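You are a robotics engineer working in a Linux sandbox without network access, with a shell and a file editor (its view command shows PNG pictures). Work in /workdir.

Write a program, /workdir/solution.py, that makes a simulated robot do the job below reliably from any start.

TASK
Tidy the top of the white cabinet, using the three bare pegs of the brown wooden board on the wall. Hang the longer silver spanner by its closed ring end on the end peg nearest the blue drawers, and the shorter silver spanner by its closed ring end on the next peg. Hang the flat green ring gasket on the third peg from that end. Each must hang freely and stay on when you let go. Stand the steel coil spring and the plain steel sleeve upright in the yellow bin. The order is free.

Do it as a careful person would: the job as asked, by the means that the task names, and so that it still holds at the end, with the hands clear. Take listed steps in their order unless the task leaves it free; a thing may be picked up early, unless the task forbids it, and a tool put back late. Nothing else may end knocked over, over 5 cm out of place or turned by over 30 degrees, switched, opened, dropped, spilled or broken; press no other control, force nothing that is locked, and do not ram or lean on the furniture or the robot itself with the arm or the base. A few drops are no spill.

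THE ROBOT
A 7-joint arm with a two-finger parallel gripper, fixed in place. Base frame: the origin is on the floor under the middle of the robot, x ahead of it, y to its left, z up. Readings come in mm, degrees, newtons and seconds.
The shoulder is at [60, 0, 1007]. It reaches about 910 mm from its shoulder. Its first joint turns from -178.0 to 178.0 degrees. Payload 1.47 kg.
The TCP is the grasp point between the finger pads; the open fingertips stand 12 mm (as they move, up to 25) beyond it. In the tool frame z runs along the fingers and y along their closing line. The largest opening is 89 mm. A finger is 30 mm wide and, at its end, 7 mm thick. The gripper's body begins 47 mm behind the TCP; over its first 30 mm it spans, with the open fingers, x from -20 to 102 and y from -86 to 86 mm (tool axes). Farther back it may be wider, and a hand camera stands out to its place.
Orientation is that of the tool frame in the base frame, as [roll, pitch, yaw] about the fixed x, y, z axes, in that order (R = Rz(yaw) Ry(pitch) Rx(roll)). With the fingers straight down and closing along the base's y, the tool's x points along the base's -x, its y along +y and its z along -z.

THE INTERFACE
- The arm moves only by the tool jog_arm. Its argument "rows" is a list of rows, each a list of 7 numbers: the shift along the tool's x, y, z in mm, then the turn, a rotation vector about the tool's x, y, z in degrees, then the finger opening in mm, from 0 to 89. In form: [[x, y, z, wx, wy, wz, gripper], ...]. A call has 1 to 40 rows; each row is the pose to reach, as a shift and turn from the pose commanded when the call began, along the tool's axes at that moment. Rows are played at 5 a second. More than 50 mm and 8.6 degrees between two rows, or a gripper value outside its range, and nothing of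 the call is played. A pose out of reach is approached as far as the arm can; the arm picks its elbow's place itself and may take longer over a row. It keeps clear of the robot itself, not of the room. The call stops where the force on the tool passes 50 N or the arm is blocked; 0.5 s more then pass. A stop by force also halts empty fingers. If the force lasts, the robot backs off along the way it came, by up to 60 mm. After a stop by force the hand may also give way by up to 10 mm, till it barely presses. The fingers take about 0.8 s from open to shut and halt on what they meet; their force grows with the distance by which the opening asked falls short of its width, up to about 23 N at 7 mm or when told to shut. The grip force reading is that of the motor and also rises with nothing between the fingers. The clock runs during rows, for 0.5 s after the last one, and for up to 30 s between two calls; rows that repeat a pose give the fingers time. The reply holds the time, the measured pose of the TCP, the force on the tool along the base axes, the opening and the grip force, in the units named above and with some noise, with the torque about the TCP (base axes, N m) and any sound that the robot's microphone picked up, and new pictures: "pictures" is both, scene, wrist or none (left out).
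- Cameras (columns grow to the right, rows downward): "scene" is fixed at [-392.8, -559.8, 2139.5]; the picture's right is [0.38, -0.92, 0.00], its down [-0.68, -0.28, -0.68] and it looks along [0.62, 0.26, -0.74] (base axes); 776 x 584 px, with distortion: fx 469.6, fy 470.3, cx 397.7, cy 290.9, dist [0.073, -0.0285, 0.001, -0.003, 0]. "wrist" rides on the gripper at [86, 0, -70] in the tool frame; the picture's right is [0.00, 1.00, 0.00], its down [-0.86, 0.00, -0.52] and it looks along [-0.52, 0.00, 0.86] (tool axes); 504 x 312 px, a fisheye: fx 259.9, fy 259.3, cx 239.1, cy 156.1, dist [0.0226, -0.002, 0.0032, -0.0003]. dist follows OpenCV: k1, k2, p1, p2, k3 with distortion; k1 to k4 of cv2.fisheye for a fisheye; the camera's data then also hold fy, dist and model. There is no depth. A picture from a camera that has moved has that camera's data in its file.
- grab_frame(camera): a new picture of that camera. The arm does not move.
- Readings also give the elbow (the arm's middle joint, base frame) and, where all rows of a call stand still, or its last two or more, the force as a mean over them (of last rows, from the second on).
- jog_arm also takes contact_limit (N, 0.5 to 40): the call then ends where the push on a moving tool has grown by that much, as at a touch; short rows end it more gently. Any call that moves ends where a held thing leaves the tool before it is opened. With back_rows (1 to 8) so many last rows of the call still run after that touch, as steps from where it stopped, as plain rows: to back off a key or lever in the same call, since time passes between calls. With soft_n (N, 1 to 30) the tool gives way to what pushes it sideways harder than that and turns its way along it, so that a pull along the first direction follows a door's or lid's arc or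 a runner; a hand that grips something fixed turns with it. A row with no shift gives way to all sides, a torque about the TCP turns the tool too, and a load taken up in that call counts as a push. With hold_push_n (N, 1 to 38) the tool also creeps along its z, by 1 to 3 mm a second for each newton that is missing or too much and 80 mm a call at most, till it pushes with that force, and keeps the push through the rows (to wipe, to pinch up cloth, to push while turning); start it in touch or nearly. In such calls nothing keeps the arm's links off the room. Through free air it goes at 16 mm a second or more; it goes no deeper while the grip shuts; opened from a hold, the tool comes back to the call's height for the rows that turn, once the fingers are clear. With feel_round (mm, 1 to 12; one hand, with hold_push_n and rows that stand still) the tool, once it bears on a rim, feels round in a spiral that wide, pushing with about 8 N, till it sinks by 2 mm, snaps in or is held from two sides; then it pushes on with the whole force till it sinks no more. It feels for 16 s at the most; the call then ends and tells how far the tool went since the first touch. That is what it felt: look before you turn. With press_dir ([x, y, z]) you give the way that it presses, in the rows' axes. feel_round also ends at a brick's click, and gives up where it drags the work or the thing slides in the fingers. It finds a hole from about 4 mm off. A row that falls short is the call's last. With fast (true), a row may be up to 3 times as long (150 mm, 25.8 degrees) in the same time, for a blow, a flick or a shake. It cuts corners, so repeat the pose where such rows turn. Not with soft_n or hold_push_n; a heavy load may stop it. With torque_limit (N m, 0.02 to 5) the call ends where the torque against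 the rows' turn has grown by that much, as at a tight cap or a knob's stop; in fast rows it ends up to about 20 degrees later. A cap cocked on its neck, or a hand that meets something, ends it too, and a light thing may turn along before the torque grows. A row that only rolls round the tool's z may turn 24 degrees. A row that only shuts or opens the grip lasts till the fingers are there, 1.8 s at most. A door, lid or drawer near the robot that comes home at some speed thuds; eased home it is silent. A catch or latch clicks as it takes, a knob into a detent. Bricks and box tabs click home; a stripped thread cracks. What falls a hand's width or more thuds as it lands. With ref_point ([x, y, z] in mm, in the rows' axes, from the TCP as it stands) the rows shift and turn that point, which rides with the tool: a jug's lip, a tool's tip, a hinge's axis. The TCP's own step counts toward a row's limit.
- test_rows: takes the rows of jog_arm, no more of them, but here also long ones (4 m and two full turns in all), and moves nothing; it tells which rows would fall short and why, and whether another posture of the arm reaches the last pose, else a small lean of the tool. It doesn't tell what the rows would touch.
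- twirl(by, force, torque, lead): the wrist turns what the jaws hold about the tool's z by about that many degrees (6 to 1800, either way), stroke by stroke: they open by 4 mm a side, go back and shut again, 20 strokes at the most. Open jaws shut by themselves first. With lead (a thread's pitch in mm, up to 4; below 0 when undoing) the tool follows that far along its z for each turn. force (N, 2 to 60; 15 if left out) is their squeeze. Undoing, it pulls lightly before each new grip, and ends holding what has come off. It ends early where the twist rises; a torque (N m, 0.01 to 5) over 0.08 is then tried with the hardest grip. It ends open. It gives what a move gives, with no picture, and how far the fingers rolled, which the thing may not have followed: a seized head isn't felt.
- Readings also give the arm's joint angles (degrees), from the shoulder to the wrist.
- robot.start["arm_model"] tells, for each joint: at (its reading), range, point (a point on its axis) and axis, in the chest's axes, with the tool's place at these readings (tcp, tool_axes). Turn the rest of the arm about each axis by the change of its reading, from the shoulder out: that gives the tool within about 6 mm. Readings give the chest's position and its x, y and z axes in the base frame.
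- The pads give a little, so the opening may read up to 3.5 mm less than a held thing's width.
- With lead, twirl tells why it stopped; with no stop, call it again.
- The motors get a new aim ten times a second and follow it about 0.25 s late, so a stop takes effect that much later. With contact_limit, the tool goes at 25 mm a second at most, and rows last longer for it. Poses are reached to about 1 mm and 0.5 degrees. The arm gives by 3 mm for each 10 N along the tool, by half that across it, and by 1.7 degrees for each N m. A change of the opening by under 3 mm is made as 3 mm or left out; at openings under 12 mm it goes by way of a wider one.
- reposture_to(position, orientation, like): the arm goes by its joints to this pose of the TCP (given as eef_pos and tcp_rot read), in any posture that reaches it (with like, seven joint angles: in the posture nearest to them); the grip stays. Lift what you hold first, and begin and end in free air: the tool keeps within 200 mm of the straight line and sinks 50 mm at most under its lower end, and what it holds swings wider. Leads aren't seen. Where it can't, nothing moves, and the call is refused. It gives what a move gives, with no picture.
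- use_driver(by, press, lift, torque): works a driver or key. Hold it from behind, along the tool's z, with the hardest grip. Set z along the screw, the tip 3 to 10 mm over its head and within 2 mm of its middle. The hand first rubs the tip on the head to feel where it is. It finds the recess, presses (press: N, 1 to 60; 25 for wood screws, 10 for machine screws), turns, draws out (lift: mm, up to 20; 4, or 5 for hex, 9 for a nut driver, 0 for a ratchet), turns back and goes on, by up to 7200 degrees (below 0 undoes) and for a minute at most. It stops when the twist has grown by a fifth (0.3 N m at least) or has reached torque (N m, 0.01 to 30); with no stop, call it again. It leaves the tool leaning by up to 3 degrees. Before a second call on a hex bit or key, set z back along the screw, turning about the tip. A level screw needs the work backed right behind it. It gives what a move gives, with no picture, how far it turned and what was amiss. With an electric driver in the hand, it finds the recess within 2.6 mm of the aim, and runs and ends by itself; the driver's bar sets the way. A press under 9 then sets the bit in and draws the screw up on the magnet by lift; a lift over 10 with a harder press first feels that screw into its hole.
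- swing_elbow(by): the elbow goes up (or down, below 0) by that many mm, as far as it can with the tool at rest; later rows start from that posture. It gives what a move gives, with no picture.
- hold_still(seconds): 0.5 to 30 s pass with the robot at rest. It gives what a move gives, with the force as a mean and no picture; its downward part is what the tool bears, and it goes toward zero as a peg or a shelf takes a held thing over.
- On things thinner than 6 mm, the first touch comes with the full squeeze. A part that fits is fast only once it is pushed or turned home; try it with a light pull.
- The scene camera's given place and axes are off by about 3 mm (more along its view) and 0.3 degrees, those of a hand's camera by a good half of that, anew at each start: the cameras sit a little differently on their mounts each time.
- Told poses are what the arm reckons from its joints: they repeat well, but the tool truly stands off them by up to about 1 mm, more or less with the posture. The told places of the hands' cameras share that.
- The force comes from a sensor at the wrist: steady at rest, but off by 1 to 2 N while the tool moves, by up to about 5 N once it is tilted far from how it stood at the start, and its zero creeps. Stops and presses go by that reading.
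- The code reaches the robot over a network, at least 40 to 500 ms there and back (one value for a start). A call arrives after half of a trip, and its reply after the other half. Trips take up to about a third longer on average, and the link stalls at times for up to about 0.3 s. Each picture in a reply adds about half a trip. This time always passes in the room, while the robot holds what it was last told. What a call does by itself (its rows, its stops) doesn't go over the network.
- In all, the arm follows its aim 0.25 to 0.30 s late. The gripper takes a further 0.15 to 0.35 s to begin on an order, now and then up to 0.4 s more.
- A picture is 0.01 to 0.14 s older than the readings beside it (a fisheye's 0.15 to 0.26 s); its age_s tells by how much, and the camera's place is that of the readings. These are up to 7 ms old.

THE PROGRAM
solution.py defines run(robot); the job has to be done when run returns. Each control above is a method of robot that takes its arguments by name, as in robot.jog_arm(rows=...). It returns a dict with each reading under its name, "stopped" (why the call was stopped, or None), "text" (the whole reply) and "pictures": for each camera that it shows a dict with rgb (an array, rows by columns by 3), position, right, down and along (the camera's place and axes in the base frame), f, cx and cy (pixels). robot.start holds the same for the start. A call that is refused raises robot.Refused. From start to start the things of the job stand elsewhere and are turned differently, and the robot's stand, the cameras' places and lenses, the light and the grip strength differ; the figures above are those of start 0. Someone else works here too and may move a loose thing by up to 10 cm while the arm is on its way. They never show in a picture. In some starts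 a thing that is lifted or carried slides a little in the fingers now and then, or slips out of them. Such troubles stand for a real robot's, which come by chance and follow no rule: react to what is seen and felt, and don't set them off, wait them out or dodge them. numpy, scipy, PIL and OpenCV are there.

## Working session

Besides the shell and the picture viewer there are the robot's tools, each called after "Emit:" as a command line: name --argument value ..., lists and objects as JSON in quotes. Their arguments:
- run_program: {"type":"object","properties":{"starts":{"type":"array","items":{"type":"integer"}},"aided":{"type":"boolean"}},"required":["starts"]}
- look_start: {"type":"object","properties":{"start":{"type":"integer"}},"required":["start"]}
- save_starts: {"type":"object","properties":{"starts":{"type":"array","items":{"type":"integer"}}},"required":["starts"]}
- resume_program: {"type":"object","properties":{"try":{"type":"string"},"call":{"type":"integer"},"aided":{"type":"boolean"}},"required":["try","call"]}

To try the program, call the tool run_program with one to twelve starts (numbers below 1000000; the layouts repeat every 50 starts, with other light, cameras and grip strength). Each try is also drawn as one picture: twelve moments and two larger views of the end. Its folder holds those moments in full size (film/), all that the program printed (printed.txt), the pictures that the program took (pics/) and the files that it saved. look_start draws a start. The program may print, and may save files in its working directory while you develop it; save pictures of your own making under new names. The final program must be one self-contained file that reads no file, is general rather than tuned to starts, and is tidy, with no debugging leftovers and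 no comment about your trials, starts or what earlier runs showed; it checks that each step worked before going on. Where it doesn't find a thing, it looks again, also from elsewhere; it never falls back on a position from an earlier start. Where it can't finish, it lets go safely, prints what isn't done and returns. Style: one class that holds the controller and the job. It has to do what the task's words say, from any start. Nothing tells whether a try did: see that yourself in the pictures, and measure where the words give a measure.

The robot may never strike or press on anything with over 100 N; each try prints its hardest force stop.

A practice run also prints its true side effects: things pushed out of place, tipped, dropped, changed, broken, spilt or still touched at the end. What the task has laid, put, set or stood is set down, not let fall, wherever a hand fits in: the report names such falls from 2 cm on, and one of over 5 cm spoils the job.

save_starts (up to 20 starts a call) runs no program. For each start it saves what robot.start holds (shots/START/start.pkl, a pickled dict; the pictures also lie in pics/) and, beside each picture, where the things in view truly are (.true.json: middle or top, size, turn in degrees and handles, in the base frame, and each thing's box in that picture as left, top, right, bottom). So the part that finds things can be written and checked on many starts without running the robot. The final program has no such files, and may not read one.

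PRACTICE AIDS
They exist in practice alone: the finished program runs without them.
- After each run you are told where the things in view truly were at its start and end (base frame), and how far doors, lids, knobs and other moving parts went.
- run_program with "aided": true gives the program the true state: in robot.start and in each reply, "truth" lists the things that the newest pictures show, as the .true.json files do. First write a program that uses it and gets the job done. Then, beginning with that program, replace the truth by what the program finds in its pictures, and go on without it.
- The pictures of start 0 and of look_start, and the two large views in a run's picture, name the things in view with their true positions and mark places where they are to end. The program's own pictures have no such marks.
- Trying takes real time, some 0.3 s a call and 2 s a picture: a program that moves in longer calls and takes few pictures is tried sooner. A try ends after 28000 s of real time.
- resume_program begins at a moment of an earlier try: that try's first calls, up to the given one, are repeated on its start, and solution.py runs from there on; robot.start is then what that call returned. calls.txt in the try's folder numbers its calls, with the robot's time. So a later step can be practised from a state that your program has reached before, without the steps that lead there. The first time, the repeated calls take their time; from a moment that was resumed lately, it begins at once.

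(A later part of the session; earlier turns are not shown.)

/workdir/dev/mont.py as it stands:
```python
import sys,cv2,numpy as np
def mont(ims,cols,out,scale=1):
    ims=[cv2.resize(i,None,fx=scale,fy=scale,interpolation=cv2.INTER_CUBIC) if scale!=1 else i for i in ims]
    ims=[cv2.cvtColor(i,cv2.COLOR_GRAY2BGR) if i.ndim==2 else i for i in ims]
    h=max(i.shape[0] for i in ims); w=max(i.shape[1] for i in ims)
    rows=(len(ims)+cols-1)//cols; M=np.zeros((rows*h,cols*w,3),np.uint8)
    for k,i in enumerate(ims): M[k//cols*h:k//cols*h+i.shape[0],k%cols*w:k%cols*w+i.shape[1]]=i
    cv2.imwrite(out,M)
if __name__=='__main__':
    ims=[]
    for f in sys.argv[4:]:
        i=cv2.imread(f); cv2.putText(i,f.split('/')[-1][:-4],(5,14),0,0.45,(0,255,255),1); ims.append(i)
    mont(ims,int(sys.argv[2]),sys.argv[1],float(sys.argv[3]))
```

```bash
cd /workdir; cat src/d_see.py
```

```text
    # ---------------------------------------------------------------- matching outlines to pictures

    def view(self, picture):
        """A picture made ready for matching, with what the hand covers counted as unseen."""
        logs = np.log(cv2.GaussianBlur(picture["rgb"].astype(np.float32), (0, 0), 0.6) + 12)
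        view = Record(**picture, logs=logs, tables={}, on_hand=picture["model"] == "fisheye")
        view.doubt = 0 if view.on_hand else 3
        view.depth = np.zeros(logs.shape[:2], np.float32)
        view.depth[2:-2, 2:-2] = np.inf
        return self.hidden(view, placed(hand_balls(round(self.reading["gripper_width"])), *self.pose))

    def camera(self, view):
        """A view's place and axes in the room."""
        axes = self.base_axes @ np.column_stack([view.right, view.down, view.along])
        at = self.base_at + self.base_axes @ view.position
        if view.on_hand:
            return at + axes @ self.mount[:3], axes @ Rotation.from_rotvec(self.mount[3:], degrees=True).as_matrix()
        return at, axes

    def hidden(self, view, balls, nearer=0.0):
        """The view with whatever is behind these balls, or less than so much before them, counted as unseen."""
        eye, axes = self.camera(view)
        local, depth = (balls[:, :3] - eye) @ axes, np.full_like(view.depth, np.inf)
        distances, (columns, rows) = np.linalg.norm(local, axis=1), pixels(view, local)
        for ball in np.argsort(-distances):
            distance, radius = distances[ball], balls[ball, 3]
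            if local[ball, 2] > 0.3 * distance > 0.6 * radius:
                cv2.circle(depth, (round(columns[ball]), round(rows[ball])), round(view.f * radius / distance + 2),
                           distance - radius - nearer, -1)
        return Record(**{**vars(view), "depth": np.minimum(depth, view.depth)})

    def cast(self, view, samples, at, axes):
        """Where samples show in a view for each pose, which way they run, and how much each counts.

        For a round thing only its axis is given; the samples are then turned about it to face the camera.
        """
        eye, camera = self.camera(view)
        if axes.ndim == 2:
            side = unit(np.cross(axes, at - eye) + 1e-9)
            axes = np.stack([np.cross(side, axes), side, axes], -1)
        kind = np.float32 if len(at) > 1 else float
        to_camera, place = (axes.transpose(0, 2, 1) @ camera).astype(kind), ((at - eye) @ camera).astype(kind)
        point, way, front, back = samples.astype(kind).transpose(1, 0, 2)
        local = point @ to_camera + place[:, None]
        column, row = pixels(view, local)
        right, down = np.subtract(pixels(view, local + way @ to_camera), (column, row))
        height, width = view.depth.shape
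        cell = np.clip(row + 0.5, 0, height - 1).astype(int) * width + np.clip(column + 0.5, 0, width - 1).astype(int)
        distance, sight = np.sqrt(np.einsum("nsi,nsi->ns", local, local)), (to_camera @ place[..., None])[..., 0]
        facing = (sight @ front.T + (point * front).sum(1) <= 0) & (sight @ back.T + (point * back).sum(1) >= 0)
        seen = facing & (distance < view.depth.ravel()[cell])
        return Record(column=column, row=row, cell=cell, angle=np.arctan2(down, right), distance=distance[seen],
                      facing=facing, weight=seen * np.minimum(np.hypot(right, down), 1))

    def agreement(self, views, outline, at, axes, slack, wholly=0.0):
        """How well the pictures bear an outline out at each pose, from 0 to 1, if it may be off by the slack (mm).

        With wholly, edges that should show but are in none of the pictures count so much against it.
        """
        found, weight = np.zeros(len(at)), np.zeros(len(at))
        for look, samples in outline:
            look, play, worth = ("plain", max(slack, RIB_PLAY), RIB_WORTH) if look == "ribbed" else (look, slack, 1)
            shown, facing = np.zeros((2, len(at), len(samples)), np.float32)
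            for view in views:
                cast = self.cast(view, samples, at, axes)
                shown += cast.weight
                facing += cast.facing / len(views)
                if len(cast.distance):
                    spread = play * view.f / np.median(cast.distance[::7]) + view.doubt
                    table = edge_table(view, look, max(s for s in (0, 1, 2, 3, 4, 6, 9, 13, 19) if s <= spread + 0.3))
                    clear = table.ravel()[sixteenth(cast.angle) * view.depth.size + cast.cell]
                    found += worth * (cast.weight * clear).sum(1)
            weight += (shown + 0.08 + wholly * facing * (shown == 0)).sum(1)
        return found / weight / 255

    def fit(self, views, outline, place, start, reach, step, beam=40, wholly=0.0, pull=0.0):
        """The values, within reach of the start, that place an outline best, and how well it fits there.

        place turns rows of values into poses. The search narrows from a grid with the given steps, each of
        which should move the outline by about as many mm as the first. Straying from the start costs up to the pull.
        """
        step = np.array(step, float)
        spans = [np.arange(-count, count + 1) for count in np.round(reach / np.where(step, step, np.inf))]
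        grid = np.array(list(product(*spans)))
        around = np.array(list(product(*[(-1, 0, 1) if size else (0,) for size in step])))
        while True:
            values = start + grid * step
            scores = np.concatenate([self.agreement(views, outline, *place(part), 0.6 * step[0], wholly)
                                     for part in np.array_split(values, len(values) // 2000 + 1)])
            scores -= pull * np.minimum(step[0] * np.linalg.norm(grid, axis=1) / 15, 1)
            best = np.argsort(-scores)[:beam]
            if step[0] < 0.3:
                return values[best[0]], scores[best[0]]
            grid = np.unique((2 * grid[best, None] + around).reshape(-1, len(step)), axis=0)
            step, beam = step / 2, max(beam // 2, 6)

    def edge_marks(self, view, look, samples, reach):
        """The samples of the room that have a clear edge within reach (pixels), with its place and normal."""
        cast = self.cast(view, samples, *AS_IT_IS)
        normals = np.column_stack([-np.sin(cast.angle[0]), np.cos(cast.angle[0])])
        offsets = np.linspace(-reach, reach, 4 * reach + 1)
        spots = np.column_stack([cast.column[0], cast.row[0]])[:, None] + offsets[:, None] * normals[:, None]
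        layers = np.broadcast_to(sixteenth(cast.angle).T, spots.shape[:2])
        clear = map_coordinates(edge_table(view, look, 0), [layers, spots[..., 1], spots[..., 0]], float, order=1)
        peak = np.maximum(clear - 0.75 * clear.max(1, keepdims=True), 0) + 1e-9
        peak *= np.abs(offsets - offsets[clear.argmax(1), None]) < 1.6
        marks = (spots * peak[..., None]).sum(1) / peak.sum(1)[:, None]
        weights = np.sqrt(cast.weight[0] * clear.max(1) / 255)
        kept = (weights > 0) & (clear.max(1) > 70)
        return Record(view=view, samples=samples[kept], marks=marks[kept], normals=normals[kept], weights=weights[kept])

    # ---------------------------------------------------------------- finding the room

    def look(self, camera="wrist", at_load=False):
        """A new view, once the arm is at rest. Unless it is to show the load, what that covers counts as unseen."""
        self.call("hold_still", seconds=0.5)
        view = self.view(self.robot.grab_frame(camera=camera)["pictures"][camera])
        return view if at_load else self.past_load(view)

    def past_load(self, view):
        return self.hidden(view, placed(self.load.hold.balls, *self.pose)) if self.load else view

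    def look_down(self, x, y, distance, tilt, swing=0.0):
        """A view of a spot on the top, in a list that is empty if the arm can't get one."""
        target = np.array([x, y, TOP])
        radial = bearing(target - self.base_at)
        leanings = [(radial * part + swing, tilt + off) for off in (0, -10, 10, -20) for part in (0.5, 0, 1, 1.5)]
        return [self.look()] if self.face(target, distance, leanings) else []

    def look_at_pegs(self, azimuth, peg=1):
        """A view of a peg and its neighbours, in a list that is empty if the arm can't get one."""
        target = np.array([-peg * PEG_PITCH, -40, PEG_HEIGHT - 30])
        return [self.look()] if self.face(target, 300, [(azimuth, tilt) for tilt in (82, 75, 100)]) else []

    @property
    def stand(self):
        """Where the robot stands in the room: x, y and yaw."""
        return np.array([*self.base_at[:2], bearing(self.base_axes[:, 0])])

    @stand.setter
    def stand(self, values):
        self.base_at, self.base_axes = np.array([values[0], values[1], 0.0]), turn(UP, values[2])

    def fit_stand(self, views, outline, start, reach, step, wholly=0.0):
        """Takes the stand from which the room's outline fits best, and tells how well."""
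        def place(values):
            axes = self.base_axes @ turns_about(UP, -values[:, 2])
            return self.base_at - (axes[..., :2] @ values[:, :2, None])[..., 0], axes

        self.stand, score = self.fit(views, outline, place, start, reach, (step, step, step / 15), 200, wholly)
        return score

    def find_room(self):
        """Finds where the robot stands: roughly with the fixed camera, then from the board with the hand's."""
        if not any(self.fit_stand([self.look("scene")], furniture_outline(), (-450, -600, 0), (400, 400, 180), 50, 0.5)
                   > 0.18 for _ in range(3)):
            raise Setback("the board, the drawers and the cabinet were not found")
        rough = self.stand
        for azimuth in (105, 70, 90, 120, 55):
            self.board_views += self.look_at_pegs(azimuth)
            if len(self.board_views) > 1:
                if self.fit_stand(self.board_views, room_outline(), rough, (40, 40, 3), 10) > 0.25:
                    return
                self.stand = rough
        raise Setback("the pegs were not found")

    @property
    def aside(self):
        """How far the hand's camera is taken to look past the fingers' midst, to the right."""
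        return self.mount[0] + np.linalg.norm(CAMERA_AT) * np.radians(self.mount[4])

    def see_fingers(self, view):
        """Notes how far the hand's camera truly looks past the fingers' midst, if they are seen clearly."""
        def place(values):
            return at + values @ frame.T, np.broadcast_to(frame, (len(values), 3, 3))

        (at, frame), bare = self.pose, Record(**{**vars(view), "depth": np.full_like(view.depth, np.inf)})
        shift, score = self.fit([bare], finger_outline(self.reading["gripper_width"]), place, (0, 0, 0), 8, (2, 2, 2))
        if score > 0.3:
            self.asides.append(self.aside - shift[1])

    def calibrate(self, views):
        """Adjusts the robot's stand, and how the hand's camera sits, till the room's edges and the fingers agree."""
        def misses(values):
            self.mount, self.stand = values[:6], values[6:]
            found = [self.mount / (2, 2, 3, 0.25, 0.25, 0.25)]
            if self.asides:
                found.append([(self.aside - np.median(self.asides)) / 0.1])
            for edges in marked:
                cast = self.cast(edges.view, edges.samples, *AS_IT_IS)
                off = ((np.column_stack([cast.column[0], cast.row[0]]) - edges.marks) * edges.normals).sum(1)
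                found.append(edges.weights * off / (1 + (off / 0.7) ** 2) ** 0.35)
            return np.concatenate(found)

        for reach in (6, 4, 3, 2):
            marked = [self.edge_marks(view, *part, reach) for view, part in product(views, room_outline())]
            values = least_squares(misses, [*self.mount, *self.stand], max_nfev=6).x
            self.mount, self.stand = values[:6], values[6:]

    # ---------------------------------------------------------------- finding things

    def in_bin(self, points, margin=0.0):
        """Whether points are over the bin's floor, by a margin."""
        if self.bin.at is None:
            return np.zeros(points.shape[:-1], bool)
        offsets = np.abs((points - self.bin.at) @ turn(UP, self.bin.yaw))[..., :2]
        return (offsets + margin < (BIN.length, BIN.width)).all(-1)

    def floor(self, points):
        """The height of what a thing rests on at these points."""
        return TOP + BIN.wall * self.in_bin(points)

    def locate(self, thing, views, tilt, reach=None, wholly=0.0):
        """A thing's best place in the views: within reach (mm) of where it was, or else anywhere on the top.

        The spring's ends look alike; if it lies, its foot is taken to be the one nearer to where it left the hand.
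        """
        ahead = -thing.height / 2 if lies(tilt) else getattr(thing, "span", 0) / 2
        turning = 1.7 if lies(tilt) else 0.5 * (thing.kind in ("spanner", "bin"))
        (low, high), margin = np.array(CABINET)[:, :2], 8 if tilt or thing is self.gasket else 20

        def place(values):
            middle = np.column_stack([np.clip(values[:, :2], low + margin, high - margin), np.full(len(values), TOP)])
            if thing is not self.bin:
                middle[:, 2] = self.floor(middle) + (thing.foot if lies(tilt) else thing.height * bool(tilt))
            return middle + ahead * heading(values[:, 2]), posed(thing, turns_about(UP, values[:, 2]) @ turn(Y, tilt))

        def best(start, reach, step, *how):
            values, score = self.fit(views, outline_of(thing, bool(tilt)), place, start, reach,
                                     (step, step, turning * step), *how)
            return Record(at=place(values[None])[0][0], yaw=values[2], tilt=tilt, score=score, values=values)

        if reach:
            start = [*(thing.at - ahead * heading(thing.yaw))[:2], thing.yaw]
            return best(start, (reach, reach, min(reach * turning, 50)), max(reach / 5, 3), 40, wholly,
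                        0.045 + reach / 2500)
        step = 12 if lies(tilt) else 20 if turning else 8
        found = best([*(low + high) / 2, 0], (*(high - low) / 2, 180), step, 300, 1.0)
        if turning:
            turned = best(found.values + (0, 0, 180), (12, 12, 12 * turning), 3, 40, 1.0)
            if thing is self.spring and thing.left_at is not None:
                return min(found, turned, key=lambda it: np.linalg.norm(it.at - thing.left_at))
            return max(found, turned, key=lambda it: it.score)
        return found

    def unhidden(self, views, thing):
        """The views without what the other things cover or lie close behind."""
        others = [placed(self.thing_balls(other), other.at, axes_of(other)) for other in self.things
                  if other is not thing and other.at is not None and other.at[2] < TOP + 100]
        others += [[(*patch[:3], 22)] for patch in self.clutter]
        if others:
            views = [self.hidden(view, np.vstack(others) + (0, 0, 0, 6), 30) for view in views]
        if thing is not self.bin and self.bin.at is not None:
            views = [self.hidden(view, placed(bin_balls(), self.bin.at, turn(UP, self.bin.yaw)), 3) for view in views]
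        return views

    def coloured_things(self, views):
        """Prisms over the coloured things that the views show on the top. Yellow is the bin or its reflection."""
        low, high = np.array(CABINET)[:, :2]
        cells = np.stack(np.meshgrid(*[np.arange(a, b, 5) for a, b in zip(low, high)]), -1)
        samples = np.zeros((cells.size // 2, 4, 3))
        samples[:, 0, :2], samples[:, 0, 2], samples[:, 1] = cells.reshape(-1, 2), TOP + 15, X
        coloured, seen = np.zeros(len(samples)), np.zeros(len(samples))
        for view in views:
            cast = self.cast(view, samples, *AS_IT_IS)
            visible, tints = cast.weight[0] > 0, np.diff(view.logs).reshape(-1, 2)[cast.cell[0]]
            if visible.any():
                tints = tints - np.median(tints[visible], 0)
                coloured += visible * (np.linalg.norm(tints, axis=1) > 0.2) * (tints[:, 1] > -0.1)
                seen += visible
        points = samples[:, 0] - UP * 15
        marked = (coloured > 0.7 * seen) & (gaps(points, self.obstacles(["top"])) > 12) & ~self.in_bin(points)
        count, labels = cv2.connectedComponents(np.uint8(marked).reshape(cells.shape[:2]))
        patches = [cv2.minAreaRect(np.float32(cells[labels == label])) for label in range(1, count)
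                   if (labels == label).sum() >= 6]
        return [prism((*middle, TOP + 18), (*np.divide(size, 2), 18), yaw, 20) for middle, size, yaw in patches]

    def search(self, thing, views):
        """Finds a thing on the top; a tube may stand, either way up, or lie. A doubtful place gets a closer look."""
        for distance, swing in ((260, 0), (300, 25), (None, None)):
            open_views = self.unhidden(views, thing)
            found = self.locate(thing, open_views, 0)
            if thing is self.sleeve and thing.left_at is not None:
                found = max(found, self.locate(thing, open_views, 180), key=lambda it: it.score)
            if found.score < thing.clear and thing.kind == "tube":
                found = max(found, self.locate(thing, open_views, thing.lying), key=lambda it: it.score)
            if found.score >= thing.clear or not distance:
                break
            views += self.look_down(*found.values[:2], distance, 50, swing)
        if found.score > (0.85 - 0.05 * self.vain_surveys) * thing.clear:
            thing.at, thing.yaw, thing.tilt = found.at, found.yaw, found.tilt
        thing.done = thing.done and thing.at is not None and not thing.tilt and self.in_bin(thing.at)

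    def survey(self):
        """Looks over the top, from other places each time, and finds all that lies or stands there."""
        sought = [thing for thing in (self.bin, self.gasket, self.long, self.short, self.sleeve, self.spring)
                  if not (self.load and self.load.thing is thing or thing.done and thing.kind != "tube")]
        for thing in sought:
            thing.at = None
        self.clutter, views = [], []
        for station in STATIONS:
            change = self.random.uniform(-1, 1, 5) * (20, 20, 0, 5, 15) * bool(self.surveys)
            for view in self.look_down(*change + (*station, 0)):
                views.append(view)
                if len(self.asides) < 5 and not self.load:
                    self.see_fingers(view)
        self.surveys += 1
        self.calibrate(self.board_views + views)
        for thing in sought:
            if thing.kind not in ("bin", "gasket") and not self.clutter:
                self.clutter = self.coloured_things(self.unhidden(views, None))
            self.search(thing, views)
        self.stale = False
        missing = [thing for thing in sought if thing.at is None and thing.kind in ("spanner", "gasket")]
        for view, thing in product(self.look_at_pegs(self.random.uniform(70, 110)) if missing else (), missing):
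            thing.done = self.seen_done(thing, view)

    def see_again(self, thing, within=8.0, view=None):
        """Looks from where the hand is whether a thing is still within so many mm of its place, and notes it anew."""
        found = self.locate(thing, self.unhidden([view or self.look()], thing), thing.tilt, within + 7)
        if found.score < 0.7 * thing.clear or np.linalg.norm(found.at - thing.at) > within:
            self.stale = True
            raise Setback(f"the {thing.name} is not seen where it was")
        thing.at, thing.yaw = found.at, found.yaw

    def see_bin(self, view):
        """Looks whether the bin is still in its place. If it is clearly seen elsewhere, so is what stands in it."""
        found = self.locate(self.bin, self.unhidden([view], self.bin), 0, 100)
        moved = np.linalg.norm(found.at - self.bin.at) > 12
        if found.score < (0.9 if moved else 0.7) * self.bin.clear:
            self.stale = True
            raise Setback(f"the {self.bin.name} is not seen where it was")
        if moved:
            for tube in filter(lambda tube: tube.done, (self.sleeve, self.spring)):
                tube.at = found.at + turn(UP, found.yaw - self.bin.yaw) @ (tube.at - self.bin.at)
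            self.bin.at, self.bin.yaw = found.at, found.yaw
            raise Setback(f"the {self.bin.name} has been moved")

    def see_around(self, thing):
        """Looks whether a thing that is to be taken, and all that stands near the hand, is still in its place.

        A neighbour counts as moved only if it is clearly seen elsewhere, and only at the first two attempts.
        """
        view = self.look()
        self.see_again(thing, view=view)
        for other in (self.bin, self.sleeve, self.spring) if thing.misses < 3 else ():
            if other is thing or other.at is None or other.tilt or np.linalg.norm(other.at - self.pose[0]) > 330:
                continue
            found = self.locate(other, self.unhidden([view], other), 0, 100, 0.2)
            if found.score > 0.75 * other.clear and np.linalg.norm(found.at - other.at) > 25:
                self.stale = True
                raise Setback(f"the {other.name} has been moved")

    def see_load(self, view):
        """Takes the hold that a flat load is seen to be in, if it is seen clearly, and tells whether it was."""
        (at, frame), thing, hold = self.pose, self.load.thing, self.load.first_hold
        pads = np.array([0, 0, fingertip(self.load.width) - 3])

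        def in_tool(values):
            shifts, turns = np.minimum(values[:, :3], (99, 99, 3 + hold.depth)), turns_about(Y, values[:, 3])
            return pads + shifts - turns @ (pads + hold.offset @ hold.frame), turns @ hold.frame.T

        def place(values):
            middles, axes = in_tool(values)
            return at + middles @ frame.T, frame @ axes

        reach = (24, 2 * (self.load.tries > 1), 12, 30)
        values, score = self.fit([view], outline_of(thing), place, (0, 0, 1, 0), reach, (3, 2, 3, 2), 150, 0.2, 0.03)
        if score > 0.7 * thing.clear:
            (middle,), (axes,) = in_tool(values[None])
            self.load.hold = self.hold_of(thing, -middle @ axes, axes.T, hold.width)
        return score > 0.7 * thing.clear

    def see_slide(self, view):
        """Tells whether a tube is seen to have slid down in the fingers; it then has to be taken anew.

        Its top is the widest ring that shows clearly. If none does, it has turned as well.
        """
        (at, frame), thing, hold = self.pose, self.load.thing, self.load.hold
        axes, slides = frame @ hold.frame.T, np.arange(-4, 43, 2.0)
        shifts = np.array(list(product(-slides, np.arange(-6, 6.1, 0.75), np.arange(-2, 2.1, 0.5))))[:, (1, 2, 0)]
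        scores = self.agreement([view], [("plain", arc(UP * (thing.height - 1), thing.outer, 36))],
                                at + (shifts - hold.offset) @ axes.T, np.tile(axes[:, 2], (len(shifts), 1)), 0)
        scores = scores.reshape(len(slides), -1).max(1)
        slide = slides[np.argmax(scores > 0.7 * scores.max())] if scores.max() > 0.37 else 20
        if slide > 11:
            self.load.hold = self.hold_of(thing, hold.offset + UP * slide, hold.frame, hold.width)
            self.load.later = self.load.first_hold
        return slide > 11

    def see_tip(self, view, peg):
        """Notes where a peg's tip is seen, if it is seen clearly."""
        def place(values):
            return values, np.broadcast_to(np.eye(3), (len(values), 3, 3))

        tip, score = self.fit([view], [("plain", peg_outline())], place, PEG_TIPS[peg], (4, 0, 4), (1, 0, 1))
        if score > 0.3:
            self.tips[peg] = tip

    def seen_done(self, thing, view):
        """Whether a view shows a thing hanging on its peg, or standing in the bin; if so, notes its place."""
        def place(values):
            axes = turns_about(Y, values[:, 1]) @ turns_about(UP, values[:, 2]) @ turns_about(X, values[:, 3])
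            axes = axes @ aim(-Y, UP)
            rest = PEG_TIPS[thing.peg] * X + values[:, :1] * Y + UP * (PEG_HEIGHT + PEG_RADIUS)
            return rest - axes @ (thing.inner, 0, thing.height / 2), axes

        if thing.kind == "tube":
            found = self.locate(thing, self.unhidden([view], thing), 0, 15, 0.5)
            at, seen = found.at, found.score > 0.9 * thing.clear and self.in_bin(found.at)
        else:
            values, score = self.fit([view], outline_of(thing), place, (-40, 0, 0, 0), (36, 6, 32, 4), (6, 3, 8, 4),
                                     100, 0.5)
            at, seen = place(values[None])[0][0], score > 0.7 * thing.clear
        if seen:
            thing.at = at
        return seen

    def confirm(self, things):
        """Checks that things are where they belong: from here, and then from elsewhere. Any other is a setback."""
        view = self.look()
        doubtful = [thing for thing in things if not self.seen_done(thing, view)]
        for thing, swing in product(list(doubtful), (0, -20, 20)):
            if thing in doubtful:
                for view in (self.look_down(*thing.at[:2], 260, 45, swing) if thing.kind == "tube"
                             else self.look_at_pegs(90 + swing, thing.peg)):
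                    doubtful = [other for other in doubtful if not self.seen_done(other, view)]
        for thing in doubtful:
            if thing.kind != "tube":
                thing.done = False
        if doubtful:
            raise Setback(f"the {doubtful[0].name} is not seen where it belongs")
```

```bash
cd /workdir; cat src/e_plan.py
```

```text
    # ---------------------------------------------------------------- choosing holds and places

    @staticmethod
    def thing_balls(thing):
        """Balls that fill a thing, in its own frame."""
        if thing.kind == "tube":
            ring = heading(np.arange(0, 360, 30))
            levels = [(thing.foot, 4)] + [(thing.outer, z) for z in np.linspace(14, thing.height - 4, 5)]
            return np.vstack([np.column_stack([(radius - 4) * ring + UP * z, np.full(12, 4.5)])
                              for radius, z in levels])
        ring = np.column_stack([(thing.outer - 3) * heading(np.arange(0, 360, 15)) + UP * 3, np.full(24, 4)])
        if thing.kind == "gasket":
            return ring
        return np.vstack([ring, ring - (thing.span, 0, 0, 0), capsule((0, 0, 3), (-thing.span, 0, 3), 8)])

    def hold_of(self, thing, offset, frame, width, cost=0.0, final=True):
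        """A hold is the tool's pose in a thing's frame. A final one also serves to put the thing away."""
        balls = placed(self.thing_balls(thing), -offset @ frame, frame.T)
        return Record(offset=offset, frame=frame, width=width, opening=round(width + 16), balls=balls, cost=cost,
                      final=final, lying=False, dangle=0.0, depth=0.0, skew=(np.zeros(3), np.eye(3)))

    def lying_hold(self, thing, tilt, roll):
        """A hold on a lying tube. Unless the hand can stand the tube up by it, it can only lay it elsewhere."""
        frame, lying = leaning(0, tilt) @ turn(UP, roll), tilt > (45 if roll else 75)
        if abs(roll) == 90:
            spot, depth, width = thing.height / 2, fingertip(thing.height) - 4, thing.height
        elif tilt > 135:
            spot, depth, width = 12, 14, 2 * thing.foot
        else:
            spot, depth, width = 26 if roll and tilt > 100 else thing.height - 20, 14, thing.width
        hold = self.hold_of(thing, UP * spot - frame[:, 2] * depth, frame, width,
                            abs(tilt - 65) / 10 + PARKING_COST * lying, not lying and not roll)
        hold.lying = lying
        return hold

    def tight_hold(self, thing):
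        """A random hold for a lying tube that has little room: shallow, narrow and askew. Shutting turns the tube."""
        draw = self.random.uniform
        roll, skew = self.random.choice((0, 180, 90, -90), p=(0.35, 0.35, 0.15, 0.15)), draw(-30, 30) * draw(0.3, 1)
        if abs(roll) == 90:
            tilt, spot, width, axis, spread = 90, thing.height / 2, thing.height, heading(draw(0, 180)), 0.35
        else:
            spot = draw(12 + 3 * (thing.foot - thing.outer), thing.height - 12)
            tilt, width, axis, spread = draw(40, 140), thing.width, X, 0.8
        frame, turned = leaning(0, tilt) @ turn(UP, roll), turn(axis, skew)
        hold = self.hold_of(thing, UP * spot - frame[:, 2] * (fingertip(width) - 4), frame, width,
                            2 * PARKING_COST + abs(skew) / 5, False)
        hold.opening, hold.lying = min(round(width + spread * abs(skew) + 10), 89), True
        hold.skew = spot * (UP - turned @ UP), turned
        return hold

    def hook(self, thing, tilt):
        """The fingertips in the gasket's hole, to drag it by; a leaning hand can't lift so thin a ring."""
        frame = leaning(0, tilt)
        return self.hold_of(thing, -15 * X - frame @ (-15, 0, fingertip(16)), frame, 0, 3 + 0.15 * tilt, False)

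    def holds(self, thing):
        """The ways to hold a thing."""
        found = []

        def add(spot, azimuth, tilt, on_pad, cost, final):
            frame = leaning(azimuth, tilt)
            found.append(self.hold_of(thing, spot - frame @ on_pad, frame, thing.width, cost, final))

        if thing.kind == "tube":
            for tilt, (below_top, on_pad, cost) in product((12, 22, 29, 35, 40, 45, 50, 56, 65), UPRIGHT_HOLDS):
                add(UP * (thing.height - below_top), 0, tilt, on_pad, cost + tilt / 8, True)
            found += [self.lying_hold(thing, *angles) for angles in LYING_HOLDS if thing.tilt]
            return found + [self.tight_hold(thing) for _ in range(TIGHT_HOLDS) if lies(thing.tilt)]
        tip = UP * fingertip(thing.width + 16)
        corner = tip - 15 * X
        if thing.kind == "gasket":
            for side in (-1, 1):
                add(Y * side * (thing.inner + thing.outer - 3) / 2, 0, 0, tip, 0, True)
            return found + [self.hook(thing, tilt) for tilt in (0, 15, 25, 35, 45, 55)]
        add(-X * thing.hold, 0, 0, tip, 0, True)
        for off, azimuth, tilt in product((0, -20, 20), (0, 180), (0, 10, 20, 30, 40)):
            add(-X * (thing.balance + off), azimuth, tilt, corner if tilt else tip, 0.3 * tilt + abs(off) / 5, False)
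        return found

    def placings(self, thing, at, yaws, merit=0.0):
        """A thing's frames at a spot, with their merits. A round thing can be taken as turned in any way."""
        radial = bearing(at - self.base_at - self.base_axes @ self.pivots[0])
        if thing.kind == "tube":
            return [(at, turn(UP, radial + off), merit - abs(off) / 30) for off in yaws]
        return [(at, turn(UP, yaw), merit) for yaw in yaws]

    def resting(self, thing):
        """The placings of a thing where it is. A lying tube may be taken as rolled, and the spring from either end."""
        if not lies(thing.tilt):
            yaws = {"tube": (0, -10, 10, -20, 20, -30, 30, -40, 40, -55, 55), "gasket": range(0, 360, 30),
                    "spanner": [thing.yaw]}
            return [(at, axes @ turn(X, thing.tilt), merit)
                    for at, axes, merit in self.placings(thing, thing.at, yaws[thing.kind])]
        axes = axes_of(thing)
        ends = [(thing.at, axes, 0), (thing.at + axes[:, 2] * thing.height, axes * (1, -1, -1), -2 * PARKING_COST)]
        return [(at, frame @ turn(UP, roll), merit - abs(roll) / 15)
                for at, frame, merit in ends[:1 + (thing is self.spring)] for roll in range(-70, 71, 10)]

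    def bin_placings(self, thing):
        """Places in the bin, with the less merit the more they take from what is still to go in."""
        axes, other = turn(UP, self.bin.yaw), self.spring if thing is self.sleeve else self.sleeve
        spots = np.array([self.bin.at + axes @ (along, across, BIN.wall)
                          for along, across in product((-58, -30, 0, 30, 58), (-28, 0, 28))])
        placings = [self.placings(thing, at, (0, -15, 15, -30, 30, -45, 45)) for at in spots]
        if other.done:
            return sum(placings, [])
        hopes = np.zeros(len(spots))
        for hold in filter(lambda hold: hold.final, self.holds(other)):
            for option in self.options(other, hold, sum(placings, []), 2):
                spot = np.argmin(np.linalg.norm(spots - option.at, axis=1))
                hopes[spot] = max(hopes[spot], option.hope)
        found = []
        for at, turned in zip(spots, placings):
            left = hopes - 0.6 * np.maximum(85 - np.linalg.norm(spots - at, axis=1), 0)
            found += [(at, frame, merit + left.max() - hopes.max()) for at, frame, merit in turned]
        return found

    def options(self, thing, hold, placings, slack):
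        """The tool's poses for a hold at these placings, best first, with the merit that each may hope for."""
        prisms, hand = self.obstacles([thing.name, "top"]), hand_balls(hold.opening)
        parts, found = (hand, hold.balls - (0, 0, 0, slack)), []
        for at, axes, merit in placings:
            pose = at + axes @ hold.offset, axes @ hold.frame
            stretch = np.linalg.norm(self.wrist(pose)) - REACH
            if stretch < 0 and (thing.kind != "tube" or pose[0][2] + (hand @ (*pose[1][2], -1.5)).min()
                                > self.floor(at) + LEAST_GAP):
                found.append(Record(thing=thing, hold=hold, at=at, axes=axes, pose=pose, parts=parts, prisms=prisms,
                                    merit=merit - hold.cost, hope=GOOD_GAP - 3 - 0.25 * max(stretch + 25, 0),
                                    gap=GOOD_GAP))
        for balls in parts:
            for option, gap in zip(found, self.hand_gap([o.pose for o in found], balls, prisms) if found else ()):
                option.gap = min(gap, option.gap)
            found = [option for option in found if option.gap >= LEAST_GAP]
        for option in found:
            option.hope += option.merit + 2 * option.gap
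        return sorted(found, key=lambda option: -option.hope)

    def way_out(self, option):
        """The roomiest path up and back from an option's pose into the open, told from its far end, and its gap.

        Past a tube, the fingers move in the plane of their pads.
        """
        (at, frame), rise, back = option.pose, UP, -X
        if option.thing.kind == "tube":
            level = unit(np.cross(frame[:, 1], UP))
            rise, back = np.cross(level, frame[:, 1]), -level * np.copysign(1, level @ (frame[:, 2] + 0.2 * X))
        shifts = np.array([[rise * up / rise[2] + back * away for away in range(0, 241, 12)]
                           for up in range(10, 101, 10)])
        poses = [(at + shift, frame) for shift in shifts.reshape(-1, 3)]
        gap = np.min([self.hand_gap(poses, balls, option.prisms) for balls in option.parts], 0).reshape(len(shifts), -1)
        toll = np.where(gap < LEAST_GAP, np.inf, np.maximum(2 * GOOD_GAP - gap, 0) ** 3 / 100 + 1)
        toll += (shifts @ back) * (100 - shifts[..., 2]) / 20000
        cost, before = {(0, 0): toll[0, 0]}, {}
        for cell in list(np.ndindex(toll.shape))[1:]:
            near = [(cell[0] - up, cell[1] - away) for up, away in ((1, 1), (1, 0), (0, 1))]
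            before[cell] = min(near, key=lambda other: cost.get(other, np.inf))
            cost[cell] = cost.get(before[cell], np.inf) + toll[cell]
        cells = [min((cell for cell in cost if cell[0] == len(toll) - 1), key=lambda cell: cost[cell] + 5 * toll[cell])]
        if np.isinf(cost[cells[0]]):
            return None, 0
        while cells[-1] in before:
            cells.append(before[cells[-1]])
        points = np.array([at + shifts[cell] for cell in cells] + [at])
        corners = [True, *(np.abs(np.diff(points, 2, axis=0)).sum(1) > 1), True]
        return [(point, frame) for point in points[corners]], min(option.gap, *(gap[cell] for cell in cells))

    def best_way(self, options, tries=5):
        """The best of the options, with its path and the posture to start it from; None if none has both."""
        best = None
        for count, option in enumerate(options[:4 * tries]):
            if best and (option.hope - 1 < best.merit or count >= tries):
                break
            path, gap = self.way_out(option)
            if not path or best and option.hope - 1 - 2 * (option.gap - gap) < best.merit:
                continue
            posture = self.best_posture(path, self.obstacles([option.thing.name]))
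            if posture and (not best or option.merit + 2 * gap + posture.merit > best.merit):
                best = Record(**{**vars(option), "path": path, "joints": posture.joints,
                                 "merit": option.merit + 2 * gap + posture.merit})
        return best

    def slack_of(self, thing):
        """By how much a resting thing counts as thinner, so that what it lies close to doesn't bar taking it."""
        gap = self.hand_gap([(thing.at, axes_of(thing))], self.thing_balls(thing), self.obstacles([thing.name, "top"]))
        return max(11 if thing.tilt else 6, LEAST_GAP + 3 - gap[0])

    def ways_to_take(self, thing, hold):
        """The options to take a thing by a hold. The gasket is best pinched where it faces the top's front edge."""
        shift, turned = hold.skew
        placings = [(at + axes @ shift, axes @ turned, merit) for at, axes, merit in self.resting(thing)]
        if thing is self.gasket and hold.width:
            placings = [(at, axes, merit - 2 - axes[0] @ hold.offset / 20) for at, axes, merit in placings
                        if inside_top(at + axes @ hold.offset) > 0]
        return self.options(thing, hold, placings, self.slack_of(thing))

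    def way_to_take(self, thing, hold):
        return self.best_way(self.ways_to_take(thing, hold))

    def way_to_thread(self, thing, hold, starts=None):
        """The way that takes a held ring over its peg's lip, round the bend and along the shank.

        The tighter the ring is, the more it leans to the lip; the wide gasket goes straight over it.
        The way begins with the fingers raised, so that a load which slides goes deeper into them.
        """
        ring, axes = (UP * thing.height / 2 - hold.offset) @ hold.frame, hold.frame.T @ leaning(0, 0)
        tip, prisms = self.tips[thing.peg], self.obstacles([("peg", thing.peg), thing.name])
        bend = tip + LIP_WAY * PEG_LIP
        course = np.array([tip - LIP_WAY * 24 - Y * 10, tip - LIP_WAY * 24, tip - LIP_WAY * 9,
                           bend + UP * 0.5, bend + Y * 12, bend + Y * 30])
        if thing.kind == "gasket":
            course = bend + GASKET_COURSE
        best = None
        for rank, pitch in enumerate(thing.pitches):
            angles = (min(pitch, -10), *[pitch] * 4, np.clip(pitch, -7, 3))
            frames = [facing_board(angle) @ axes.T for angle in angles]
            path = [(at - frame @ ring, frame) for at, frame in zip(course, frames)]
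            posture = self.best_posture(path if starts is None else [self.pose] + path, prisms, starts)
            if posture and (not best or 2 * GOOD_GAP + posture.merit - 1.5 * rank > best.merit):
                best = Record(path=path, joints=posture.joints, merit=2 * GOOD_GAP + posture.merit - 1.5 * rank)
            if best and best.merit > 3 * GOOD_GAP - 6:
                break
        return best

    def can_drag(self, way, spot):
        """Whether the gasket, hooked by this way, can be pulled straight back to a spot."""
        pull = [way.pose, (way.pose[0] + spot - way.at, way.pose[1])]
        passes = (self.hand_gap(in_steps(pull, 8, 8), balls, way.prisms) for balls in way.parts)
        return ((spot - way.at) @ way.axes[:, 0] < -20 and all(gap.min() > min(GOOD_GAP, gap[0] - 1) for gap in passes)
                and self.best_posture(way.path + pull[1:], self.obstacles([way.thing.name]), way.joints[None]))

    def way_to_edge(self):
        """The shortest clear slide that brings the fingers with the gasket beyond an edge of the top, if any."""
        (at, frame), hold, (low, high) = self.pose, self.load.hold, np.array(CABINET)
        outward, prisms = bearing(frame @ (hold.offset @ hold.frame)), self.obstacles(["top"])
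        ends = [((low[0] - OVERHANG, y), 180) for y in np.arange(low[1] + 60, high[1] - 60, 20)]
        ends += [((x, high[1] + OVERHANG), 90) for x in np.arange(low[0] + 60, high[0] - 60, 20)]
        for spot, facing in sorted(ends, key=lambda end: np.linalg.norm(end[0] - at[:2])):
            path = [(at + UP * 3, frame), (np.array([*spot, at[2] + 3]), turn(UP, facing - outward) @ frame)]
            gap = self.hand_gap(in_steps(path, 8, 8), self.carried_balls(), prisms)
            if gap.min() > min(8, gap[0] - 1) and self.best_posture(path, prisms, self.joints[None]):
                return path
        return None

    def way_to_park(self, thing, hold, final_hold, source):
        """The way to set a thing down in the open, near a source, where it can be taken anew by the final hold.

        A tube that can't be stood up by this hold is laid so that it can be by the next.
        """
        placings, final_hold = [], self.lying_hold(thing, 65, 0) if hold.lying else final_hold
        for x, y in product(range(-140, 141, 40), range(-1120, -639, 40)):
            at = np.array([x, y, TOP])
            if thing.kind == "spanner":
                turned = self.placings(thing, at, [yaw for yaw in thing.yaw + np.arange(-90, 91, 30)
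                                                   if inside_top(at - thing.span * heading(yaw)) > 10])
            elif hold.lying:
                turned = [(at + UP * thing.foot, axes @ turn(Y, thing.lying), merit)
                          for _, axes, merit in self.placings(thing, at, range(-150, 181, 30))]
            elif hold.width:
                turned = self.placings(thing, at, (0, -30, 30, -60, 60, -90, 90))
            else:
                turned = [(at, source.axes.copy(), 0)] if self.can_drag(source, at) else []
            placings += [(at, axes, merit - np.linalg.norm(at - source.at) / 60) for at, axes, merit in turned]
        again = {id(option.axes): option for option in self.options(thing, final_hold, placings, -15)
                 if option.gap == GOOD_GAP}
        options = [option for option in self.options(thing, hold, placings, -15) if id(option.axes) in again]
        ways = []
        for option in options[:40]:
            both = self.best_way([option]), self.best_way([again[id(option.axes)]])
            if all(both):
                ways.append((min(both[0].merit + hold.cost, both[1].merit + final_hold.cost), both[0]))
                if ways[-1][0] > EASY or len(ways) > 10:
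                    break
        return max(ways, key=lambda entry: entry[0])[1] if ways else None

    def plan(self, thing):
        """How to take a thing: by a final hold if that is roomy enough, or else to park it first. None if it can't.

        The more often the hand has missed it, the more the choice of the hold varies.
        """
        holds = self.holds(thing)
        for hold in holds:
            hold.cost += self.random.uniform(0, 4 * thing.misses)
        placings = self.bin_placings(thing) if thing.kind == "tube" else None
        options = {}
        for number, hold in enumerate(holds):
            options["take", number] = self.ways_to_take(thing, hold)
            options["finish", number] = placings and hold.final and self.options(thing, hold, placings, 2)

        def hope(step, number):
            if step == "finish" and not placings:
                return 3 * GOOD_GAP if holds[number].final else -np.inf
            return options[step, number][0].hope if options[step, number] else -np.inf

        @cache
        def merit(step, number):
            if step == "finish" and not placings:
                way = self.way_to_thread(thing, holds[number])
            else:
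                way = self.best_way(options[step, number])
            return way.merit if way else -np.inf

        def best(*steps):
            most, chosen = -np.inf, None
            for hoped, number in sorted(((min(hope(step, n) for step in steps), n) for n in range(len(holds))),
                                        reverse=True):
                if hoped - 2 > most and all(merit(step, number) > most for step in steps):
                    most, chosen = min(merit(step, number) for step in steps), number
            return most, chosen

        direct, only = best("take", "finish")
        for _ in range(5 if direct < EASY else 0):
            (taking, first), (finishing, final) = best("take"), best("finish")
            staged = min(taking, finishing) - PARKING_COST
            if staged <= direct:
                break
            if self.way_to_park(thing, holds[first], holds[final], self.way_to_take(thing, holds[first])):
                return Record(thing=thing, hold=holds[first], later=holds[final], merit=staged)
            options["take", first] = []
        return None if only is None else Record(thing=thing, hold=holds[only], later=None, merit=direct)

    def next_plan(self, things):
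        """The plan for the first thing that is easy to do, or else the best one."""
        plans = []
        for thing in things:
            plans.append(self.plan(thing))
            if plans[-1] and plans[-1].merit > EASY - 6 * (thing.kind != "tube"):
                return plans[-1]
        return max(filter(None, plans), key=lambda plan: plan.merit, default=None)
```

```bash
cd /workdir; cat src/f_job.py
```

```text
    # ---------------------------------------------------------------- taking and setting down

    def renewed_path(self, way, at, axes):
        """The path of a way once its place has been seen anew, checked from where the arm stands."""
        for option in self.options(way.thing, way.hold, [(at, axes, 0)], self.slack_of(way.thing)):
            path = self.way_out(option)[0]
            if (path and self.hand_gap(in_steps([self.pose, path[0]], 10, 8), option.parts[0],
                                       option.prisms).min() >= LEAST_GAP
                    and self.best_posture([self.pose] + path, self.obstacles([way.thing.name]), self.joints[None])):
                return path
        return [(point + at - way.at, frame) for point, frame in way.path]

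    def go_in(self, path, heights, watch, stride=None):
        """Follows a path down to some heights above its end, and tells what is left of it. The way back is noted.

        At each height, or else after each stride (cm), watch is called; it may end the way there.
        """
        steps = in_steps([self.pose] + path, 10, 8)
        self.way_back = [self.pose] + steps
        stops = [next(n for n, (at, _) in enumerate(steps) if at[2] < path[-1][0][2] + height + 5)
                 for height in heights]
        stops = range(stops[-1] % stride, stops[-1] + 1, stride) if stride else stops
        for first, last in zip([0, *stops], stops):
            if self.jog(steps[first:last + 1], feel=8):
                self.stale = True
                raise Setback("the hand touched something on its way in")
            if watch():
                break
        return steps[last + 1:]

    def back_out(self):
        """Takes the noted way back into the open, from the part of it where the hand is."""
        if self.way_back:
            nearest = np.argmin([np.linalg.norm(at - self.pose[0]) for at, _ in self.way_back])
            self.jog(self.way_back[:max(nearest, 1)][::-1])
            self.way_back = []

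    def keep_inward(self):
        """Bends the way back, if there is room, so that a load from near an edge is lifted well over the top."""
        at, (low, high), prisms = self.pose[0], np.array(CABINET), self.obstacles(["top"])
        inward = np.clip(at, low + 120, high - (0, 120, 0)) - at
        for part in (1, 0.5) if inward[:2].any() else ():
            way = [(point + inward * (part, part, 0) * np.clip((point[2] - at[2] - 10) / 40, 0, 1), frame)
                   for point, frame in self.way_back[::-1]]
            steps = in_steps([self.pose] + way, 15, 8)
            gap = self.hand_gap(steps, self.carried_balls(), prisms)
            if gap.min() > min(GOOD_GAP, gap[0] - 1) and self.best_posture(way, prisms, self.joints[None]):
                self.way_back = steps[::-1]
                return

    def pinch(self, thing, hold, press=None, later=None, sources=()):
        """Shuts the fingers on a thing, which is the load from then on."""
        width = self.grip(hold.width - SQUEEZE, press)
        if abs(width - hold.width) > 5:
            self.grip(hold.opening)
            raise Setback(f"the fingers shut to {width:.0f} mm at the {thing.name}")
        self.load = Record(thing=thing, hold=hold, first_hold=hold, later=later, width=width, sources=sources, tries=0)

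    def deepen(self):
        """Slides the gasket's wall out over an edge, takes it deeper there and brings it back over the top."""
        load, path, (source, _) = self.load, self.way_to_edge(), self.pose
        if not path:
            return
        way_back, (at, frame) = self.way_back, path[-1]
        self.settle(path[0])
        self.jog(path[1:], step=15)
        self.way_back = in_steps([(at + UP * 100, frame), (at, frame)], 10, 8)
        self.settle((at - UP * 2, frame))
        self.load = None
        self.grip(load.hold.width + 8)
        self.shift(-UP * (DEEPER + 1), step=2.5, feel=3)
        depth = max(source[2] - self.pose[0][2], 0)
        hold = self.hold_of(load.thing, load.hold.offset - UP * depth, load.hold.frame, load.hold.width)
        hold.depth = depth
        self.pinch(load.thing, hold, sources=load.sources)
        self.jog([(at + UP * 2, frame)])
        self.way_back = way_back
        self.jog([(source + UP * 5, path[0][1])], step=15)

    def take(self, plan):
        """Picks a thing up by the planned hold and lifts it into the open."""
        thing, hold = plan.thing, plan.hold
        way = self.way_to_take(thing, hold)
        shifted, turned = (way.at - thing.at) @ axes_of(thing), axes_of(thing).T @ way.axes

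        def placing():
            return thing.at + axes_of(thing) @ shifted, axes_of(thing) @ turned

        thing.misses += 1
        self.travel(way.joints)
        self.grip(hold.opening)
        self.see_around(thing)
        self.go_in(self.renewed_path(way, *placing()), (50, 10), lambda: self.see_around(thing))
        source, axes = placing()
        at, frame = source + axes @ hold.offset, axes @ hold.frame
        if thing.kind == "tube":
            if self.jog([(at, frame)], feel=6):
                raise Setback(f"the fingers touched something beside the {thing.name}")
        else:
            self.jog([(at + UP * 8, frame)])
            if not self.jog([(at - UP * 5, frame)], step=2.5, feel=4) or self.pose[0][2] > at[2] + 3.5:
                raise Setback(f"the fingertips did not meet the top beside the {thing.name}")
        if not hold.width:
            return self.drag(way, plan.later)
        self.pinch(thing, hold, 6 * (thing.kind != "tube"), later=plan.later, sources=[(source, axes, 0)])
        thing.at, thing.takes = None, thing.takes + 1
        if thing is self.gasket:
            self.deepen()
        self.keep_inward()
        self.back_out()
        thing.misses = 0
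        if thing.kind == "tube" and not thing.tilt:
            self.see_slide(self.look(at_load=True))
        elif thing.kind != "tube" and not plan.later:
            self.see_load(self.look(at_load=True))

    def drag(self, hooked, final_hold):
        """Pulls the gasket along the top, by the fingertips in its hole, to where it can be taken."""
        thing, way = hooked.thing, self.way_to_park(hooked.thing, hooked.hold, final_hold, hooked)
        if not way:
            raise Setback(f"no free spot was found for the {thing.name}")
        self.way_back = in_steps(way.path[:1] + way.path, 10, 8)
        self.shift((way.at - thing.at) * (1, 1, 0), step=8, press=3)
        thing.at = way.at
        self.back_out()
        self.see_again(thing, 30)

    def open_hand(self):
        """Opens the hand. What has slipped may still hang on a finger, or round both; it is then the load again."""
        lost, self.lost = self.lost, None
        caught = bool(lost) and self.grip(0) > 1.2
        if not caught:
            self.grip(89)
        elif self.reading["gripper_width"] > 20:
            self.grip(self.reading["gripper_width"] - SQUEEZE + 2)
        width = self.reading["gripper_width"]
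        if lost and width < 2 * self.gasket.inner:
            first = lost.first_hold
            hold = self.hold_of(lost.thing, first.offset * (1, 0, 1) + UP * DANGLE, first.frame, width)
            hold.balls[:, 3] += 20
            hold.opening, hold.dangle, self.stale = first.opening * caught, DANGLE, False
            self.load = Record(thing=lost.thing, hold=hold, first_hold=first, later=lost.later or first, width=width,
                               sources=[], tries=0)

    def set_down(self, way, height, watch=lambda: None, stride=None):
        """Lowers the load, from the height on gently, till the surface bears it; lets go and draws back."""
        thing, (at, frame) = way.thing, way.path[-1]
        self.travel(way.joints)
        watch()
        rest = self.go_in(way.path, (height,), watch, stride)
        if not self.jog(rest + [(at - UP * (30 + way.hold.dangle), frame)], step=2.5, feel=3):
            raise Setback(f"the {thing.name} met nothing where it was to stand")
        self.load = None
        thing.at = thing.left_at = way.at + (self.pose[0] - at) * (1, 1, 0)
        thing.yaw = bearing(way.axes[:, 1]) - 90
        thing.tilt = thing.lying if way.axes[2, 2] < 0.5 else 0.0
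        self.grip(way.hold.opening)
        self.back_out()

    def park(self):
        """Sets the load down in the open, or else where it was taken from."""
        thing, hold = self.load.thing, self.load.hold
        way = (self.way_to_park(thing, hold, self.load.later or self.load.first_hold, Record(at=self.pose[0]))
               or self.best_way(self.options(thing, hold, self.load.sources, 6)))
        if not way:
            raise Setback(f"no free spot was found for the {thing.name}")
        self.set_down(way, 45)
        self.see_again(thing, 25)

    def stand_in_bin(self):
        """Takes the load into the bin in short strides, since a load that slides down would shove the bin along.

        If it has slid once it is within the walls, it is set down there all the same.
        """
        def watch():
            view = self.look(at_load=True)
            slid, (at, frame) = self.see_slide(view), self.pose
            if slid and not self.in_bin(at - frame @ (hold.offset @ hold.frame), thing.foot):
                raise Setback(f"the {thing.name} has slid down in the fingers")
            self.see_bin(self.past_load(view))
            return slid

        thing, hold = self.load.thing, self.load.hold
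        way = self.bin.at is not None and self.best_way(self.options(thing, hold, self.bin_placings(thing), 2))
        if not way:
            raise Setback(f"no clear way leads into the bin with the {thing.name}")
        self.set_down(way, 20, watch, 4)
        thing.done = True
        self.confirm([thing])

    # ---------------------------------------------------------------- hanging

    def aim_at_peg(self, with_tip):
        """The path that threads the load from here, by how its ring and the peg's tip are seen to lie."""
        thing, view = self.load.thing, self.look(at_load=True)
        if not self.see_load(view):
            raise Setback(f"the ring of the {thing.name} is not seen in the hand")
        if with_tip:
            self.see_tip(view, thing.peg)
        way = self.way_to_thread(thing, self.load.hold, self.joints[None])
        if not way:
            raise Setback(f"the arm can't thread the {thing.name} from where it stands")
        return way.path[1:]

    def hang(self):
        """Threads the load's ring onto its peg, lowers it till the peg bears it, lets go and draws back."""
        thing = self.load.thing
        way = self.way_to_thread(thing, self.load.hold)
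        if not way:
            raise Setback(f"the arm can't bring the {thing.name} to its peg")
        self.travel(way.joints)
        self.settle(self.aim_at_peg(False)[0])
        path = self.aim_at_peg(True)
        self.way_back = path[:1] + in_steps(path, 4, 8)
        self.settle(path[1])
        if self.jog(path[2:], step=4, feel=5):
            raise Setback(f"the {thing.name} caught on its peg")
        if not self.shift(-UP * (thing.inner + 7), step=2, feel=2):
            raise Setback(f"the peg did not bear the {thing.name}")
        hold, self.load, self.way_back = self.load.hold, None, []
        thing.at, thing.done = self.tips[thing.peg] + (0, 45, -11 - thing.inner), True
        self.grip(hold.opening)
        self.shift(-Y * 110, step=20)
        self.confirm([thing])

    # ---------------------------------------------------------------- the job

    def put_away(self):
        self.load.tries += 1
        if self.load.later or self.load.tries > 3:
            self.park()
        elif self.load.thing.kind == "tube":
            self.stand_in_bin()
        else:
            self.hang()

    def take_next(self):
        """Takes up the next thing. One that has been taken up several times in vain has to wait for the others."""
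        left = [thing for thing in self.things if not thing.done]
        ready = [thing for thing in left if thing.at is not None and thing.misses < MOST_MISSES
                 and (thing.kind != "tube" or self.bin.at is not None)]
        plan = (self.next_plan([thing for thing in ready if thing.takes < 3])
                or self.next_plan([thing for thing in ready if thing.takes >= 3]))
        self.vain_surveys = 0 if plan else self.vain_surveys + 1
        if not plan:
            raise Setback(f"the {left[0].name} " + ("is not found" if left[0].at is None else "can't be taken"))
        self.take(plan)

    def tidy(self):
        """Works till all is seen to be done, and tells whether it was. After a setback the top is surveyed anew."""
        setbacks = 0
        for _ in range(4 * MOST_SETBACKS):
            try:
                self.back_out()
                if self.stale and not self.load:
                    self.open_hand()
                if self.stale:
                    self.survey()
                if self.load:
                    self.put_away()
                elif not all(thing.done for thing in self.things):
                    self.take_next()
                else:
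                    self.confirm(self.things)
                    return True
            except (Setback, self.robot.Refused) as setback:
                print(f"Setback: {setback}.")
                self.stale = self.stale or not self.load
                setbacks += 1
                if setbacks == MOST_SETBACKS or self.vain_surveys == MOST_VAIN_SURVEYS:
                    break
        return False

    def let_go(self):
        """Brings the hand into the open and sets down what it holds."""
        for _ in range(3):
            try:
                self.back_out()
                if self.load:
                    self.park()
            except (Setback, self.robot.Refused) as setback:
                print(f"Setback: {setback}.")

    def run(self):
        try:
            self.find_room()
            finished = self.tidy()
        except (Setback, self.robot.Refused) as setback:
            print(f"Setback: {setback}.")
            finished = False
        self.let_go()
        for thing in self.things:
            if not thing.done:
                place = "standing in the bin" if thing.kind == "tube" else "hanging on its peg"
                print(f"Not done: the {thing.name} is not {place}.")
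        print("All is done." if finished else "The job could not be seen through.")


def run(robot):
    Tidier(robot).run()
```

```bash
cd /workdir; cat dev/showlog.py | head -40; for s in 120 121 127 128 124; do echo == $s; cat runs/055_start$s/printed.txt | head -30; done; ls runs/055_start120
```

```text
import sys,pickle,cv2; sys.path.insert(0,'/workdir/dev')
from mont import mont
import glob
def L(run):
    run=str(run); a,*b=run.split('_')
    return pickle.load(open(glob.glob(f'/workdir/runs/{int(a):03d}_start{b[0] if b else "*"}')[0]+'/log.pkl','rb'))
if __name__=='__main__':
    log=L(sys.argv[1]); lo,hi=int(sys.argv[2]),int(sys.argv[3]); pat=sys.argv[4] if len(sys.argv)>4 else ''
    ims=[]
    for k,(tag,r,st) in enumerate(log):
        if lo<=k<=hi and 'wrist' in r.get('pictures',{}) and pat in tag:
            im=r['pictures']['wrist']['rgb'][...,::-1].copy(); cv2.putText(im,f'{k} {tag[:30]}',(5,305),0,0.45,(0,255,255),1); ims.append(im)
    mont(ims,3 if len(ims)<13 else 4,'/tmp/m.png',1)
== 120
Setback: the hand touched something on its way in. [245]
All is done. [311]
real 827s robot 594s calls 311
== 121
Setback: the shorter spanner left the fingers. [97]
All is done. [305]
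real 712s robot 525s calls 305
== 127
Setback: the shorter spanner left the fingers. [104]
All is done. [304]
real 653s robot 471s calls 304
== 128
Setback: the longer spanner left the fingers. [39]
Setback: the sleeve left the fingers. [326]
All is done. [399]
real 905s robot 658s calls 399
== 124
Setback: the sleeve is not seen where it was. [191]
All is done. [291]
real 719s robot 495s calls 291
calls.log
calls.txt
film
film.png
log.pkl
pics
printed.txt
solution.py
```

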